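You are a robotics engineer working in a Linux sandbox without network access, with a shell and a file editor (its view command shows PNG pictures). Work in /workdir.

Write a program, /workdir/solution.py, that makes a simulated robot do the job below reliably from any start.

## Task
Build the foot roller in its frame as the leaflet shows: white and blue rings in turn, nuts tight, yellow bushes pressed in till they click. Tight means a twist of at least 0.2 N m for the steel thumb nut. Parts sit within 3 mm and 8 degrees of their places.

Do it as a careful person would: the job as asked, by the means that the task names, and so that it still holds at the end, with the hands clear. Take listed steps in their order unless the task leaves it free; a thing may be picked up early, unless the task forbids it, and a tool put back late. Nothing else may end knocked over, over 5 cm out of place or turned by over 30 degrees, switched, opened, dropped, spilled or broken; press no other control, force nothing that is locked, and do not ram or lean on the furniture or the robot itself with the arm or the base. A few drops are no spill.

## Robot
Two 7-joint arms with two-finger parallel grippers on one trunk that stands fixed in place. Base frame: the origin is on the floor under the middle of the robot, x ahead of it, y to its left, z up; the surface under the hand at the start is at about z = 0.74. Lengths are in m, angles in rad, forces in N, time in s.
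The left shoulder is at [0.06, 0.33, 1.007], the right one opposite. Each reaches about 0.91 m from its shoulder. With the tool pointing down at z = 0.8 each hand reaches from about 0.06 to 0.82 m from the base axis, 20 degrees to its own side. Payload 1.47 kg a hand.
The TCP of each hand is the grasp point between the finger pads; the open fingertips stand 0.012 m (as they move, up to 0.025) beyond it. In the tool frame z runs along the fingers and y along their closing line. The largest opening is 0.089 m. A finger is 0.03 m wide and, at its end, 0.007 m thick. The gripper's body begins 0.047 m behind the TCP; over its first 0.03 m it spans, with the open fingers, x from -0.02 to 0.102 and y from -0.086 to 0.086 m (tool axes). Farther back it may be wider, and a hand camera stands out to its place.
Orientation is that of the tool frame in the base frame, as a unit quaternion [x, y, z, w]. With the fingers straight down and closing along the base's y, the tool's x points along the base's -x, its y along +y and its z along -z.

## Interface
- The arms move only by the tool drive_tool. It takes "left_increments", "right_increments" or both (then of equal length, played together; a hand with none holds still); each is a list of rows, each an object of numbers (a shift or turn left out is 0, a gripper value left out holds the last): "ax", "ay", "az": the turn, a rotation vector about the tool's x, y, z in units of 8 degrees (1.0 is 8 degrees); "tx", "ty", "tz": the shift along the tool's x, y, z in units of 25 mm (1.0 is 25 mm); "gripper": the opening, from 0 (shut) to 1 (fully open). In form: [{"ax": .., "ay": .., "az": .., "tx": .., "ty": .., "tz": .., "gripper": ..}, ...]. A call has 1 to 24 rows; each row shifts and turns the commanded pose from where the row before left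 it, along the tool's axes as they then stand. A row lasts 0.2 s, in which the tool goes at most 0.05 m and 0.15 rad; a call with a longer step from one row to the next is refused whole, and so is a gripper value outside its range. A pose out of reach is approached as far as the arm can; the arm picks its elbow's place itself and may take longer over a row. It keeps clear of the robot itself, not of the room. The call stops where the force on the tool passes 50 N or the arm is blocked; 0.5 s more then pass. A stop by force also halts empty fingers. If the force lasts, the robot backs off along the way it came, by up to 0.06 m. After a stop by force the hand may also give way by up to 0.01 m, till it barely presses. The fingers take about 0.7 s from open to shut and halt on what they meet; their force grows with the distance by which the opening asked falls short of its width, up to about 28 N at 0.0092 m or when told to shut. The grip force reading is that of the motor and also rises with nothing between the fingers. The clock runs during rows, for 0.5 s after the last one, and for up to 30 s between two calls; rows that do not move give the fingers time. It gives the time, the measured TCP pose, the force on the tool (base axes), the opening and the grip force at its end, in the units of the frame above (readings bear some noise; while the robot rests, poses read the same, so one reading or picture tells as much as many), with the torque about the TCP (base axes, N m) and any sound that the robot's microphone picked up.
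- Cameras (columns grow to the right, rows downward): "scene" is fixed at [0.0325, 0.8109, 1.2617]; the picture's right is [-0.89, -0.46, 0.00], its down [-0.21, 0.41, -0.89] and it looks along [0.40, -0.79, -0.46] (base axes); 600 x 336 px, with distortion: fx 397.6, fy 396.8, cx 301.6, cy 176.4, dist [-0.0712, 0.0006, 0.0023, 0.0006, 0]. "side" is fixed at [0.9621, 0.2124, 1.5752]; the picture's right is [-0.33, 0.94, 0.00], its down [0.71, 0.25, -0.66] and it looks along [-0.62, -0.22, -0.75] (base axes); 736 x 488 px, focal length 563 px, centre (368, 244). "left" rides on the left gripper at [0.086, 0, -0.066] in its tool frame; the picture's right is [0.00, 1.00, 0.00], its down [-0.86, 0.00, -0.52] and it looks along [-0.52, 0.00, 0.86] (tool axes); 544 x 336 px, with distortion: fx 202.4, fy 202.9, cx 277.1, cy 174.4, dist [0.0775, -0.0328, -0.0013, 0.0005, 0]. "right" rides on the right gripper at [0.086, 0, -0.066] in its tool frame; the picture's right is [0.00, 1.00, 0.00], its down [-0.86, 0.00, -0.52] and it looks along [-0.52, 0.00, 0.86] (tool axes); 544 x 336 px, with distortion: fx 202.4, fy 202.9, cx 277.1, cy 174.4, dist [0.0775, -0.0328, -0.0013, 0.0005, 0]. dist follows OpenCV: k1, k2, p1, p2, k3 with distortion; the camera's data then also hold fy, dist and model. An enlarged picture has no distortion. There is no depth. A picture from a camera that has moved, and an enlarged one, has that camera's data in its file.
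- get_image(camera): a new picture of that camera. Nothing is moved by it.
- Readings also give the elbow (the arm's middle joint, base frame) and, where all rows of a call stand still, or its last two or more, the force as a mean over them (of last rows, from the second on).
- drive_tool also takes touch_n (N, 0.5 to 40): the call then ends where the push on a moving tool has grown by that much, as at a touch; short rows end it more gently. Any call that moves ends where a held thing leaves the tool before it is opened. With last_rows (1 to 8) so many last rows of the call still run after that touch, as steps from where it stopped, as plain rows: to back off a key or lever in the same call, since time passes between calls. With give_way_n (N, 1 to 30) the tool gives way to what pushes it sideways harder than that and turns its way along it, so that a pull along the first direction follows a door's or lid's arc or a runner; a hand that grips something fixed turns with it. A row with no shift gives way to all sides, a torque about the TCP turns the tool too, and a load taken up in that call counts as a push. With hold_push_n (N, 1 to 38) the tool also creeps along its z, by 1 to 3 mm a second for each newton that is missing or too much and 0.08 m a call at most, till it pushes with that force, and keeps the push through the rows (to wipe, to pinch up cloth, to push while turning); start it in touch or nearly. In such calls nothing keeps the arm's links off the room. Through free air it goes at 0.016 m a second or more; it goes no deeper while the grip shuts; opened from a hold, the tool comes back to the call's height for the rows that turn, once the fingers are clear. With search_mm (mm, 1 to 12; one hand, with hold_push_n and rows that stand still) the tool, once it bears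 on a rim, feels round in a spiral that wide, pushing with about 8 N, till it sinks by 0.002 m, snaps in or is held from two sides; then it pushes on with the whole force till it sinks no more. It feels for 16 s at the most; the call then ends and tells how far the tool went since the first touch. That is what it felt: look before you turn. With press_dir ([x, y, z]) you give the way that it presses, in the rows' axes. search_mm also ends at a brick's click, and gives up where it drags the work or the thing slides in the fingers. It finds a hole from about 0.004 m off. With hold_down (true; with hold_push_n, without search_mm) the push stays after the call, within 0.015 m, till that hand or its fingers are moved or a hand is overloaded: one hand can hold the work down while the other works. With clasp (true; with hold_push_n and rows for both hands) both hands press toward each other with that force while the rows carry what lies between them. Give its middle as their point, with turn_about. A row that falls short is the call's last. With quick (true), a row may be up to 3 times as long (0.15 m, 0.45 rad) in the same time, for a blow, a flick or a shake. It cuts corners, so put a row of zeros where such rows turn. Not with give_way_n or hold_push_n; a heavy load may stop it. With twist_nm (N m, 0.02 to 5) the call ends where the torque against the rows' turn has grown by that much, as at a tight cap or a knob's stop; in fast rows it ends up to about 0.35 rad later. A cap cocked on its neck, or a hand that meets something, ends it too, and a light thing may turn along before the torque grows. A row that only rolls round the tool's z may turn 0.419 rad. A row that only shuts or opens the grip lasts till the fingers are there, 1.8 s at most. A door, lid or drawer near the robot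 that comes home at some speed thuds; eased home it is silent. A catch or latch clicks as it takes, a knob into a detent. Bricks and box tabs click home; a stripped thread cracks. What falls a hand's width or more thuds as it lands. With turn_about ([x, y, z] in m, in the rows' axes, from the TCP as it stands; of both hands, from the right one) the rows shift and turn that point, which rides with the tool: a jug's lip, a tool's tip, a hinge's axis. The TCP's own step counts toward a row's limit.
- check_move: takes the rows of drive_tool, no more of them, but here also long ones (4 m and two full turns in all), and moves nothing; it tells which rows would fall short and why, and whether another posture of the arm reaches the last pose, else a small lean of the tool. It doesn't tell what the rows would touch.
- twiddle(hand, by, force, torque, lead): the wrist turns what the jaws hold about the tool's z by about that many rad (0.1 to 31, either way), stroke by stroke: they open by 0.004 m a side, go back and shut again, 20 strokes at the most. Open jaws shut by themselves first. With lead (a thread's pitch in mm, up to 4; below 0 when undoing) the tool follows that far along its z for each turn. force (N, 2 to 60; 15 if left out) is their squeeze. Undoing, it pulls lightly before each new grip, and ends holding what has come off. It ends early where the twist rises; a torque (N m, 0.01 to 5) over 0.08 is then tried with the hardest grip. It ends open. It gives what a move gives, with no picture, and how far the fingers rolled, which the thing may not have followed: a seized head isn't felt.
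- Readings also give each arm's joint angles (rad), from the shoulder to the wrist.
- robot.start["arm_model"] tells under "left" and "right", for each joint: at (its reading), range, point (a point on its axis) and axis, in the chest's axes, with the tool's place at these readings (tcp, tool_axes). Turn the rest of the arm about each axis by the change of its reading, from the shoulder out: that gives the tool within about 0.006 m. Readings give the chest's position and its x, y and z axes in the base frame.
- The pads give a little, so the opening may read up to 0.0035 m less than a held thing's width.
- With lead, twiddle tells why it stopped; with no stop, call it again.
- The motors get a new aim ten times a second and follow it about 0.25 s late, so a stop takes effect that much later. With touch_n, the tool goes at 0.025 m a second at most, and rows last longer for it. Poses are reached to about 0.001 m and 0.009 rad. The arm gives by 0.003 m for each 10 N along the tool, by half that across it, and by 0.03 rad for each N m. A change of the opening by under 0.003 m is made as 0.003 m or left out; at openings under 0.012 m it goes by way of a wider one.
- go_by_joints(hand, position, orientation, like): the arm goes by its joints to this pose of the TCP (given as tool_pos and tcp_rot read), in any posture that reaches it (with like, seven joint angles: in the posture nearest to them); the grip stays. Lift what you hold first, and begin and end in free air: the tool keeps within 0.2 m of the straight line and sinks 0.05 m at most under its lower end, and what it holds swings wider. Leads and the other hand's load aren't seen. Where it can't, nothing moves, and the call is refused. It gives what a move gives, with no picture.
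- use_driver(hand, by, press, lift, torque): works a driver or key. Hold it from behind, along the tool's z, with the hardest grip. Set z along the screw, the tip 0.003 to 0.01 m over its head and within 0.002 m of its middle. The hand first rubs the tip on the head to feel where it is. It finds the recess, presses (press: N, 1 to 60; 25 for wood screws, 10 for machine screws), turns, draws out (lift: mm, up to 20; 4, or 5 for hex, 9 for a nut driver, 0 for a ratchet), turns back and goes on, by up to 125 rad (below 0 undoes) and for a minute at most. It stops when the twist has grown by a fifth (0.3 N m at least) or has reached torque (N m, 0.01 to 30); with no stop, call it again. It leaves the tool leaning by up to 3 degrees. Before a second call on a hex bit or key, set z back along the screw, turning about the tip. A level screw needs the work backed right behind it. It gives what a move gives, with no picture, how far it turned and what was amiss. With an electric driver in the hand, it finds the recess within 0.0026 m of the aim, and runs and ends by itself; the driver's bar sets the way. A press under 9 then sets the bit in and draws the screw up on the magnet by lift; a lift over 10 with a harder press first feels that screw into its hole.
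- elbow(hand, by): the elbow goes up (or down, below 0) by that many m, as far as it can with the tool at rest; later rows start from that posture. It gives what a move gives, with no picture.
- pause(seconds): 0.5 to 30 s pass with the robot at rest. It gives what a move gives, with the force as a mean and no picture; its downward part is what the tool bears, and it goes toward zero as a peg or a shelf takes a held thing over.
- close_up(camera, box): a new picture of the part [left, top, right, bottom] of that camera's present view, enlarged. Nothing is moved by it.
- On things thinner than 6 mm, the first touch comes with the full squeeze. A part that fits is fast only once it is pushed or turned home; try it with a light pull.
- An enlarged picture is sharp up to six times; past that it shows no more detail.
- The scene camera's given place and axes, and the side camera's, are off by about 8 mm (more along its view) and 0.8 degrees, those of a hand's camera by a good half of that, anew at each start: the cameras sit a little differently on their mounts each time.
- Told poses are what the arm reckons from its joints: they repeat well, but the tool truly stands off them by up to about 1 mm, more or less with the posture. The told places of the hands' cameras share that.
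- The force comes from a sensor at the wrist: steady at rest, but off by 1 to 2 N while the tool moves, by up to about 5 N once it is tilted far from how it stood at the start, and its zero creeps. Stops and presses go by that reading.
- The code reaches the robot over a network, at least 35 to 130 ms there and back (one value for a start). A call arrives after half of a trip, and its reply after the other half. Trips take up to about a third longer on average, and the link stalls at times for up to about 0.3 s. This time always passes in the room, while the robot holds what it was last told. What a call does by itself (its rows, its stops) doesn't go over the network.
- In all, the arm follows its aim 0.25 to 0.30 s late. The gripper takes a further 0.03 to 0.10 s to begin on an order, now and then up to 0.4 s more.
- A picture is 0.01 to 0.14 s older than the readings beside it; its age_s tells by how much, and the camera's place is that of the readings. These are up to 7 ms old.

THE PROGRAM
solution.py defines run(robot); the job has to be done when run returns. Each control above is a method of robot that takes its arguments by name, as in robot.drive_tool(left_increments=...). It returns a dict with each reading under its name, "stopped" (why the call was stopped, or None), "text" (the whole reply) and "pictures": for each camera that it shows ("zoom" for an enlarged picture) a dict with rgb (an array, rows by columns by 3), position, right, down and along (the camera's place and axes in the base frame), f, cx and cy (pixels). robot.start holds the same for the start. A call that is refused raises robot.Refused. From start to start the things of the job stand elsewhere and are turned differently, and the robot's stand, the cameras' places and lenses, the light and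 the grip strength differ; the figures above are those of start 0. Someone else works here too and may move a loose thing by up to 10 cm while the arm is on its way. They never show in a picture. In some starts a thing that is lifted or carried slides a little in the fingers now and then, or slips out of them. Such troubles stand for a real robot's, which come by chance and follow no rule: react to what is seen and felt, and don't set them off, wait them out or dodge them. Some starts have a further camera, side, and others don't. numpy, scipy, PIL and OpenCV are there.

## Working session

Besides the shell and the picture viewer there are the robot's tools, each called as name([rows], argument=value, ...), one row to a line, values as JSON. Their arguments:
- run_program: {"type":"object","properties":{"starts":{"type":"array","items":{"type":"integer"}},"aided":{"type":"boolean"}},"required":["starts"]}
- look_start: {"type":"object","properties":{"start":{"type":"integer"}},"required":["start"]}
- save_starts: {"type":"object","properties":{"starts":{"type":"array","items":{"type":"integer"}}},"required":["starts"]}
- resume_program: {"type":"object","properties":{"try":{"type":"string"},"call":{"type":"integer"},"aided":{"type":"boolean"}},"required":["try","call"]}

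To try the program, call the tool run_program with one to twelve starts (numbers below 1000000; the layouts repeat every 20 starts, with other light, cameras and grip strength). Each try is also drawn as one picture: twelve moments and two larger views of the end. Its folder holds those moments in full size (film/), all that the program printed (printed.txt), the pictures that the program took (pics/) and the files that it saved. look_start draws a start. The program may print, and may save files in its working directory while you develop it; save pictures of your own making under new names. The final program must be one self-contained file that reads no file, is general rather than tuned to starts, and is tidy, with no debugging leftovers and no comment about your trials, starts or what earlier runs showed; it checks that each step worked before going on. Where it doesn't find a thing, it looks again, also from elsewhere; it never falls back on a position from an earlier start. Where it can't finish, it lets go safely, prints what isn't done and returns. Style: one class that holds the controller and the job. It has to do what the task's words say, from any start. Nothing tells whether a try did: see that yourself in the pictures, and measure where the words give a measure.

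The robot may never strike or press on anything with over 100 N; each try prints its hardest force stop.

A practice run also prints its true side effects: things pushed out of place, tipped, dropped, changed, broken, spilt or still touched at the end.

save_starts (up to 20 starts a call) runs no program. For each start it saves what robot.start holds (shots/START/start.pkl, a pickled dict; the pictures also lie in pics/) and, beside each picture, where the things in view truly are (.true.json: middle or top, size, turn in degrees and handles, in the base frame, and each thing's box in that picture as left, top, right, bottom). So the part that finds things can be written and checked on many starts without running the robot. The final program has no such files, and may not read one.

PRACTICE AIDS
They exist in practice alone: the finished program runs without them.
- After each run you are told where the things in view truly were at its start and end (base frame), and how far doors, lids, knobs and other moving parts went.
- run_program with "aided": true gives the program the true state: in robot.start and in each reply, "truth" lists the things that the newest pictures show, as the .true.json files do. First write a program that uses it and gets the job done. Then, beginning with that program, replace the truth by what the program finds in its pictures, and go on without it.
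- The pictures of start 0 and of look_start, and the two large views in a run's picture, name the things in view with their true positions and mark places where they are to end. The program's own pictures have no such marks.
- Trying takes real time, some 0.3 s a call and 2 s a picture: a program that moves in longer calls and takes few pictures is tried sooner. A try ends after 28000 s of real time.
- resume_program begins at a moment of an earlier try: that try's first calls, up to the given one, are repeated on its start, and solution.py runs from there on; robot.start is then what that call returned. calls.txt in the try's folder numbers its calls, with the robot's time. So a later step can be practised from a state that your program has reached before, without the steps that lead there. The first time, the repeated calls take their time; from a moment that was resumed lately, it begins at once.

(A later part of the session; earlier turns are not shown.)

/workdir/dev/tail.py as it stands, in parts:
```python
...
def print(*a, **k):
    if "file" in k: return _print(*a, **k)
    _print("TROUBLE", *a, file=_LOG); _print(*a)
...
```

View /workdir/runs/046_start166/film.png

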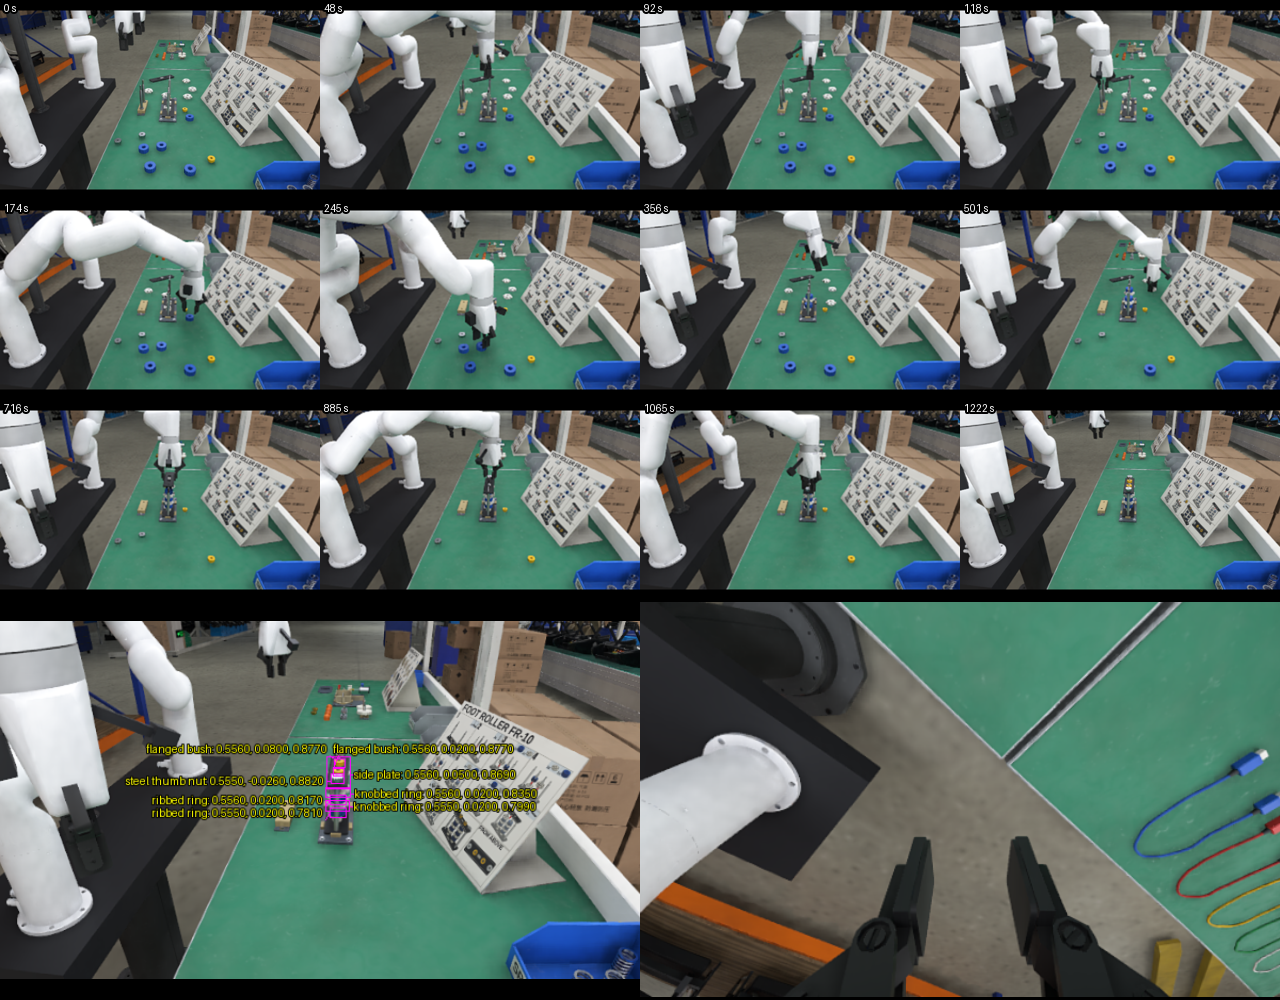

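```bash
cd /workdir && cat src/60_job.py
```

```text
    # ------------------------------------------------------------------ putting parts in

    def height_over(self, seat):
        """How far the held part stands over its seat."""
        return (self.tool() @ self.held.pose)[2, 3] - seat[2, 3]

    def tool_for(self, seat, height=0.0):
        """The tool's pose that holds the part at a height over its seat."""
        return shifted(seat, height * UP) @ np.linalg.inv(self.held.pose)

    def entry(self, kind, seat):
        """The height over its seat at which a part stands just clear of what it goes onto."""
        if kind is SHAFT:
            return 60 * MM
        return self.frame[2, 3] + STUD_TOP + 5 * MM + kind.height - seat[2, 3]

    def line_up(self, seat):
        """Brings the held part over its seat, allowing for how it lies in the fingers."""
        height = self.entry(self.held.kind, seat)
        self.bring(self.tool_for(seat, height))
        for _ in range(3):
            self.check_held()
            miss = np.linalg.inv(self.aim) @ self.tool_for(seat, height)
            self.move(self.tool_for(seat, height), rest=2)
            if np.linalg.norm(miss[:3, 3]) < 4 * MM and np.linalg.norm(turn_of(miss)) < 2 * DEG:
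                return

    def lower(self, seat, spare):
        """Lowers the held part to within spare of its seat; on a rim it feels for the way in."""
        self.feel(self.tool_for(seat, -3 * MM), 10)
        if self.height_over(seat) > spare:
            self.play([self.aim] * 2, hold_push_n=10, search_mm=4)
        if self.height_over(seat) > spare:
            raise RuntimeError(f"the {self.held.kind.name} did not go in")

    def set_down(self, seat):
        """Lowers a shaft or the plate onto its seat and lets go."""
        self.lower(seat, 4 * MM)
        self.let_go()

    def thread_ring(self, seat):
        """Takes a ring down over the shaft's hexagon, turning it if it catches, as far as the palm allows."""
        kind = self.held.kind
        for turn in (0, 12, -12, 24, -24):
            turned = seat @ upright((0, 0, 0), turn * DEG)
            if turn:
                self.move(self.tool_for(turned, self.height_over(seat) + 5 * MM))
            self.feel(self.raised(self.tool_for(turned, -2 * MM), self.frame[2, 3] + STUD_TOP + 4 * MM - PALM), 6)
            if seat[2, 3] + self.height_over(seat) - kind.height < self.frame[2, 3] + HEX_TOP - 8 * MM:
                return self.let_go()
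        raise RuntimeError(f"the {kind.name} did not go onto the shaft")

    def screw_nut(self, seat):
        """Runs a nut down its stud till the twist at the wrist tells that it is tight."""
        self.lower(seat, 9 * MM)
        for _ in range(5):
            self.state = self.robot.twiddle(hand=self.hand, by=31, force=15, torque=NUT_TWIST, lead=NUT_PITCH / MM)
            self.aim, stopped = self.tool(), self.state["stopped"] or ""
            if stopped or self.height_over(seat) < -2.5 * MM:
                break
        self.let_go()
        told = re.search(r"([\d.]+) N m", stopped)
        twist = NUT_TWIST if "torque asked" in stopped else float(told[1]) if told else 0.0
        if twist < LEAST_TWIST:
            raise RuntimeError(f"the thumb nut did not come tight: {stopped or 'it turns freely'}")

    def press_bush(self, seat):
        """Sets a bush into the plate, then presses on its flange with the fingertips till it clicks."""
        self.lower(seat, 7 * MM)
        self.let_go(20 * MM, 0)
        on_flange = seat @ hand_pose((0, 0, fingertip(PRESS_GAP)), 0)
        self.move(shifted(on_flange, 14 * MM * UP), gap=PRESS_GAP, speed=0.05, rest=3)
        self.feel(on_flange, 4)
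        pressed_in = sum(part.kind is BUSH for part in self.fitted)
        for force in PRESS_FORCES:
            self.play([self.aim] * 10, hold_push_n=force)
            if self.clicks > pressed_in:
                break
        self.move(shifted(on_flange, 70 * MM * UP), gap=BUSH.width + SPARE_GAP, rest=2)
        if self.clicks <= pressed_in:
            raise RuntimeError("the yellow bush did not click")

    def seat(self, part):
        """A part's seat, turned to suit the working hand."""
        return self.seat_turn(self.hand, part.kind, self.frame @ part.pose)

    def on_spindle(self, part):
        """The pose of a part that is seen on its seat or caught above it, or None."""
        kind = part.kind
        if self.seat(part) is None:
            self.use(OTHER[self.hand])
        seat = self.seat(part)
        over = self.raised(shifted(seat @ self.grip_pose(kind), 60 * MM * UP))
        if distance(over, self.aim) > 5 * MM or not -15 * MM < self.aim[2, 3] - over[2, 3] < 30 * MM:
            self.travel(over, kind.width + SPARE_GAP, rest=2)
        if kind is SHAFT:
            foot = shifted(seat, -COLLAR_FOOT * UP)
            seen = self.sight(standing_shaft_outline, foot, (MM, MM, MM, 0.04, 0.04, 0), step=0.5 * MM)
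            return seat if seen.share > 0.61 else None
        spin = 0 if kind is BUSH else 2 * DEG if kind is PLATE else kind.period / 2
        caught = (self.entry(kind, seat) - 5 * MM) / 2
        for height, slack in ((0, 2 * MM), (caught, caught)):
            seen = self.sight(kind.outline, shifted(seat, height * UP), (2 * MM, 2 * MM, slack, 0, 0, spin),
                              (0, 0, 0, 0.01, 0.01, 0), MM)
            if seen.share > (0.35 if kind in RINGS else 0.5):
                return seen.pose
        return None

    def sits(self, found, part):
        """Whether a part that was found on its spindle is down on its seat."""
        return found is not None and found[2, 3] - (self.frame @ part.pose)[2, 3] < 3 * MM

    def attempt(self, part):
        """Takes a part from wherever it is now to its seat, and checks that it is there."""
        kind = part.kind
        found = self.on_spindle(part) if self.astray else None
        if found is None:
            if self.astray and kind is PLATE:
                self.rescue_plate()
            elif self.astray and kind is not SHAFT:
                self.rescue(kind)
            if self.held is None:
                self.fetch(kind, part.pose)
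            self.line_up(self.seat(part))
        elif kind in (NUT, BUSH) or not self.sits(found, part):
            self.close_on(kind, found)
        if self.held is not None:
            put_in = {WHITE.name: self.thread_ring, BLUE.name: self.thread_ring,
                      NUT.name: self.screw_nut, BUSH.name: self.press_bush}.get(kind.name, self.set_down)
            put_in(self.seat(part))
            found = self.on_spindle(part)
        if not self.sits(found, part):
            raise RuntimeError(f"the {kind.name} is not on its seat")
        self.astray = None
        self.fitted.append(part)

    def back_off(self):
        """Lifts the hand clear after a mishap. An empty one looks round; a grip that keeps failing is given up."""
        self.aim = self.tool()
        if self.held:
            self.held.chances -= 1
            self.play(self.path([shifted(self.aim, 40 * MM * UP)], 0.1))
        self.untwist()
        if self.held is None:
            self.move(self.raised(self.aim))
            self.grip(FULL_GAP)
            if self.hand in self.frames:
                self.look_round()
        elif self.held.chances < 0:
            self.put_down(self.hand)

    def persist(self, step, *arguments):
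        """Does a step of the job; after a mishap it backs off and goes on from how things stand then."""
        for tries in range(1, TRIES + 1):
            try:
                if tries > 1:
                    self.back_off()
                return step(*arguments)
            except (RuntimeError, self.robot.Refused) as trouble:
                if tries == TRIES:
                    raise
                print(f"Trying again: {trouble}.")

    # ------------------------------------------------------------------ the job

    def prepare(self):
        """Finds the frame, calibrates both hands' cameras on it, and finds the parts and the shafts' stand."""
        for hand in ("right", "left"):
            if hand not in self.frames:
                self.use(hand)
                self.calibrate(self.frames["right"] if self.frames else self.find_frame())
                self.survey(SURVEY)
        self.note_shafts()

    def withdraw(self):
        """Puts down what the hand still holds and takes it clear of the work."""
        if self.held:
            self.put_down(self.hand)
        self.park()

    def build(self):
        """Does the whole job, or as much of it as can be done in order, and tells what is left."""
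        parts = leaflet()
        try:
            self.persist(self.prepare)
            for part in parts:
                self.persist(self.attempt, part)
        except Exception as trouble:  # whatever ends the work, the hand still has to let go and withdraw
            left = ", ".join(part.kind.name for part in parts[len(self.fitted):])
            print(f"Stopped because {trouble}. Not done: {left}.")
        try:
            self.persist(self.withdraw)
        except (RuntimeError, self.robot.Refused) as trouble:
            print(f"The {self.hand} hand is not clear of the work: {trouble}.")


def run(robot):
    FootRoller(robot).build()
```

```bash
cd /workdir && for d in runs/046_start*; do cmp -s $d/solution.py solution.py && echo -n "same "; echo "$d twiddles=$(grep -c twiddle $d/calls.txt) last=$(ls $d/pics/*.png | tail -1 | xargs basename) | $(grep -c Stopped $d/printed.txt) stopped"; done
python3 - <<'E'
import glob, cv2, numpy as np
tiles=[]
for d in sorted(glob.glob('/workdir/runs/046_start*')):
    f=sorted(glob.glob(d+'/film/*.png'))[-1]
    im=cv2.imread(f)
    tiles.append((d[-3:],im))
    print(d[-3:],im.shape)
rows=[]
for r in range(4):
    row=[]
    for n,im in tiles[3*r:3*r+3]:
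        t=cv2.resize(im,(600,336))
        cv2.putText(t,n,(5,20),0,0.7,(0,255,255),2)
        row.append(t)
    rows.append(np.hstack(row))
cv2.imwrite('/workdir/dev/ends_046.png',np.vstack(rows))
E
```

```text
same runs/046_start165 twiddles=6 last=432_zoom.png | 0 stopped
same runs/046_start166 twiddles=6 last=540_zoom.png | 0 stopped
same runs/046_start167 twiddles=6 last=426_zoom.png | 0 stopped
same runs/046_start168 twiddles=6 last=415_zoom.png | 0 stopped
same runs/046_start169 twiddles=6 last=433_zoom.png | 0 stopped
same runs/046_start170 twiddles=6 last=434_zoom.png | 0 stopped
same runs/046_start171 twiddles=6 last=438_zoom.png | 0 stopped
same runs/046_start172 twiddles=6 last=442_zoom.png | 0 stopped
same runs/046_start173 twiddles=6 last=446_zoom.png | 0 stopped
same runs/046_start174 twiddles=6 last=434_zoom.png | 0 stopped
same runs/046_start175 twiddles=7 last=462_zoom.png | 0 stopped
same runs/046_start176 twiddles=6 last=442_zoom.png | 0 stopped
165 (400, 640, 3)
166 (400, 640, 3)
167 (400, 640, 3)
168 (400, 640, 3)
169 (400, 640, 3)
170 (400, 640, 3)
171 (400, 640, 3)
172 (400, 640, 3)
173 (400, 640, 3)
174 (400, 640, 3)
175 (400, 640, 3)
176 (400, 640, 3)
```

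View /workdir/dev/ends_046.png

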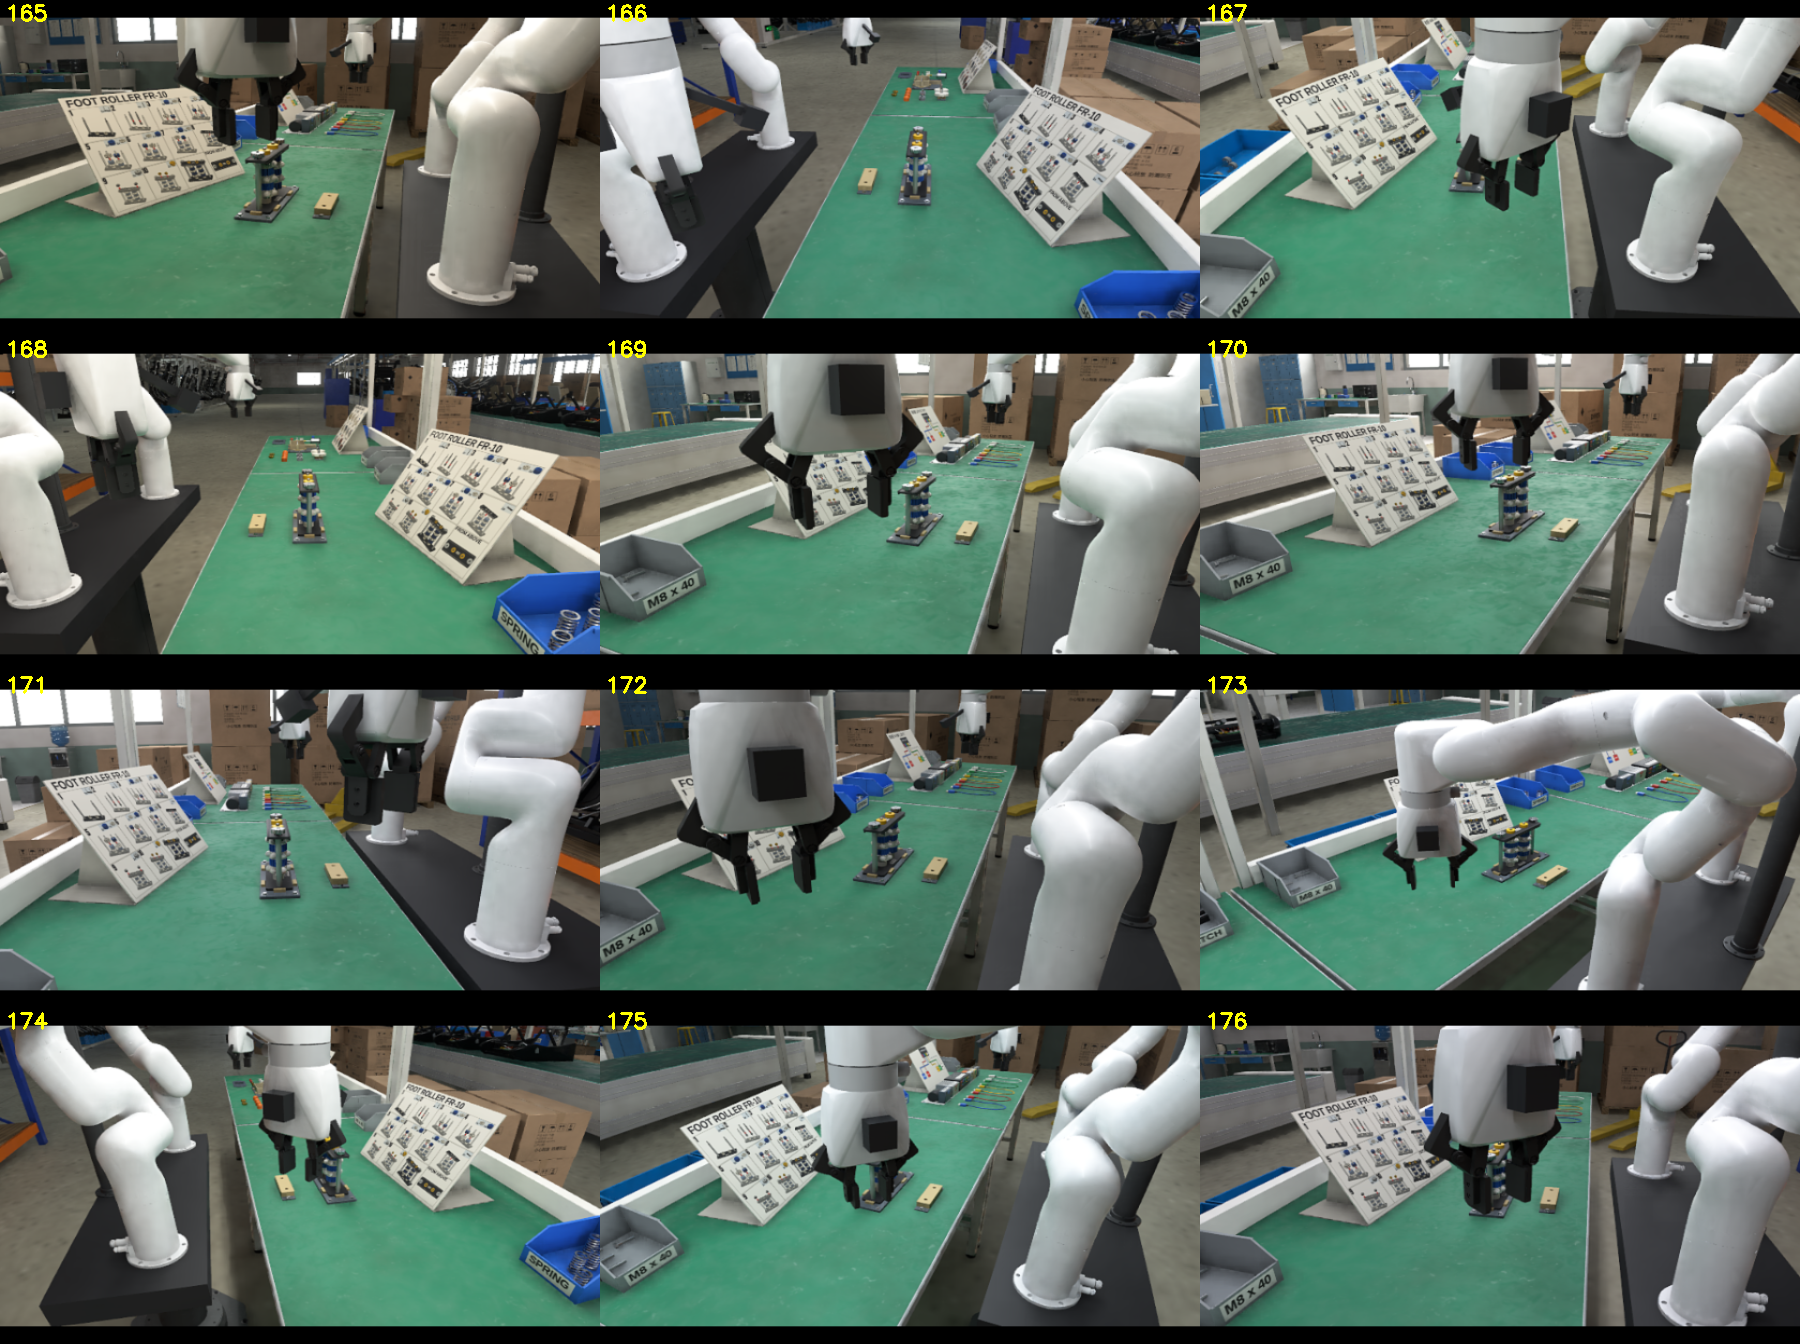

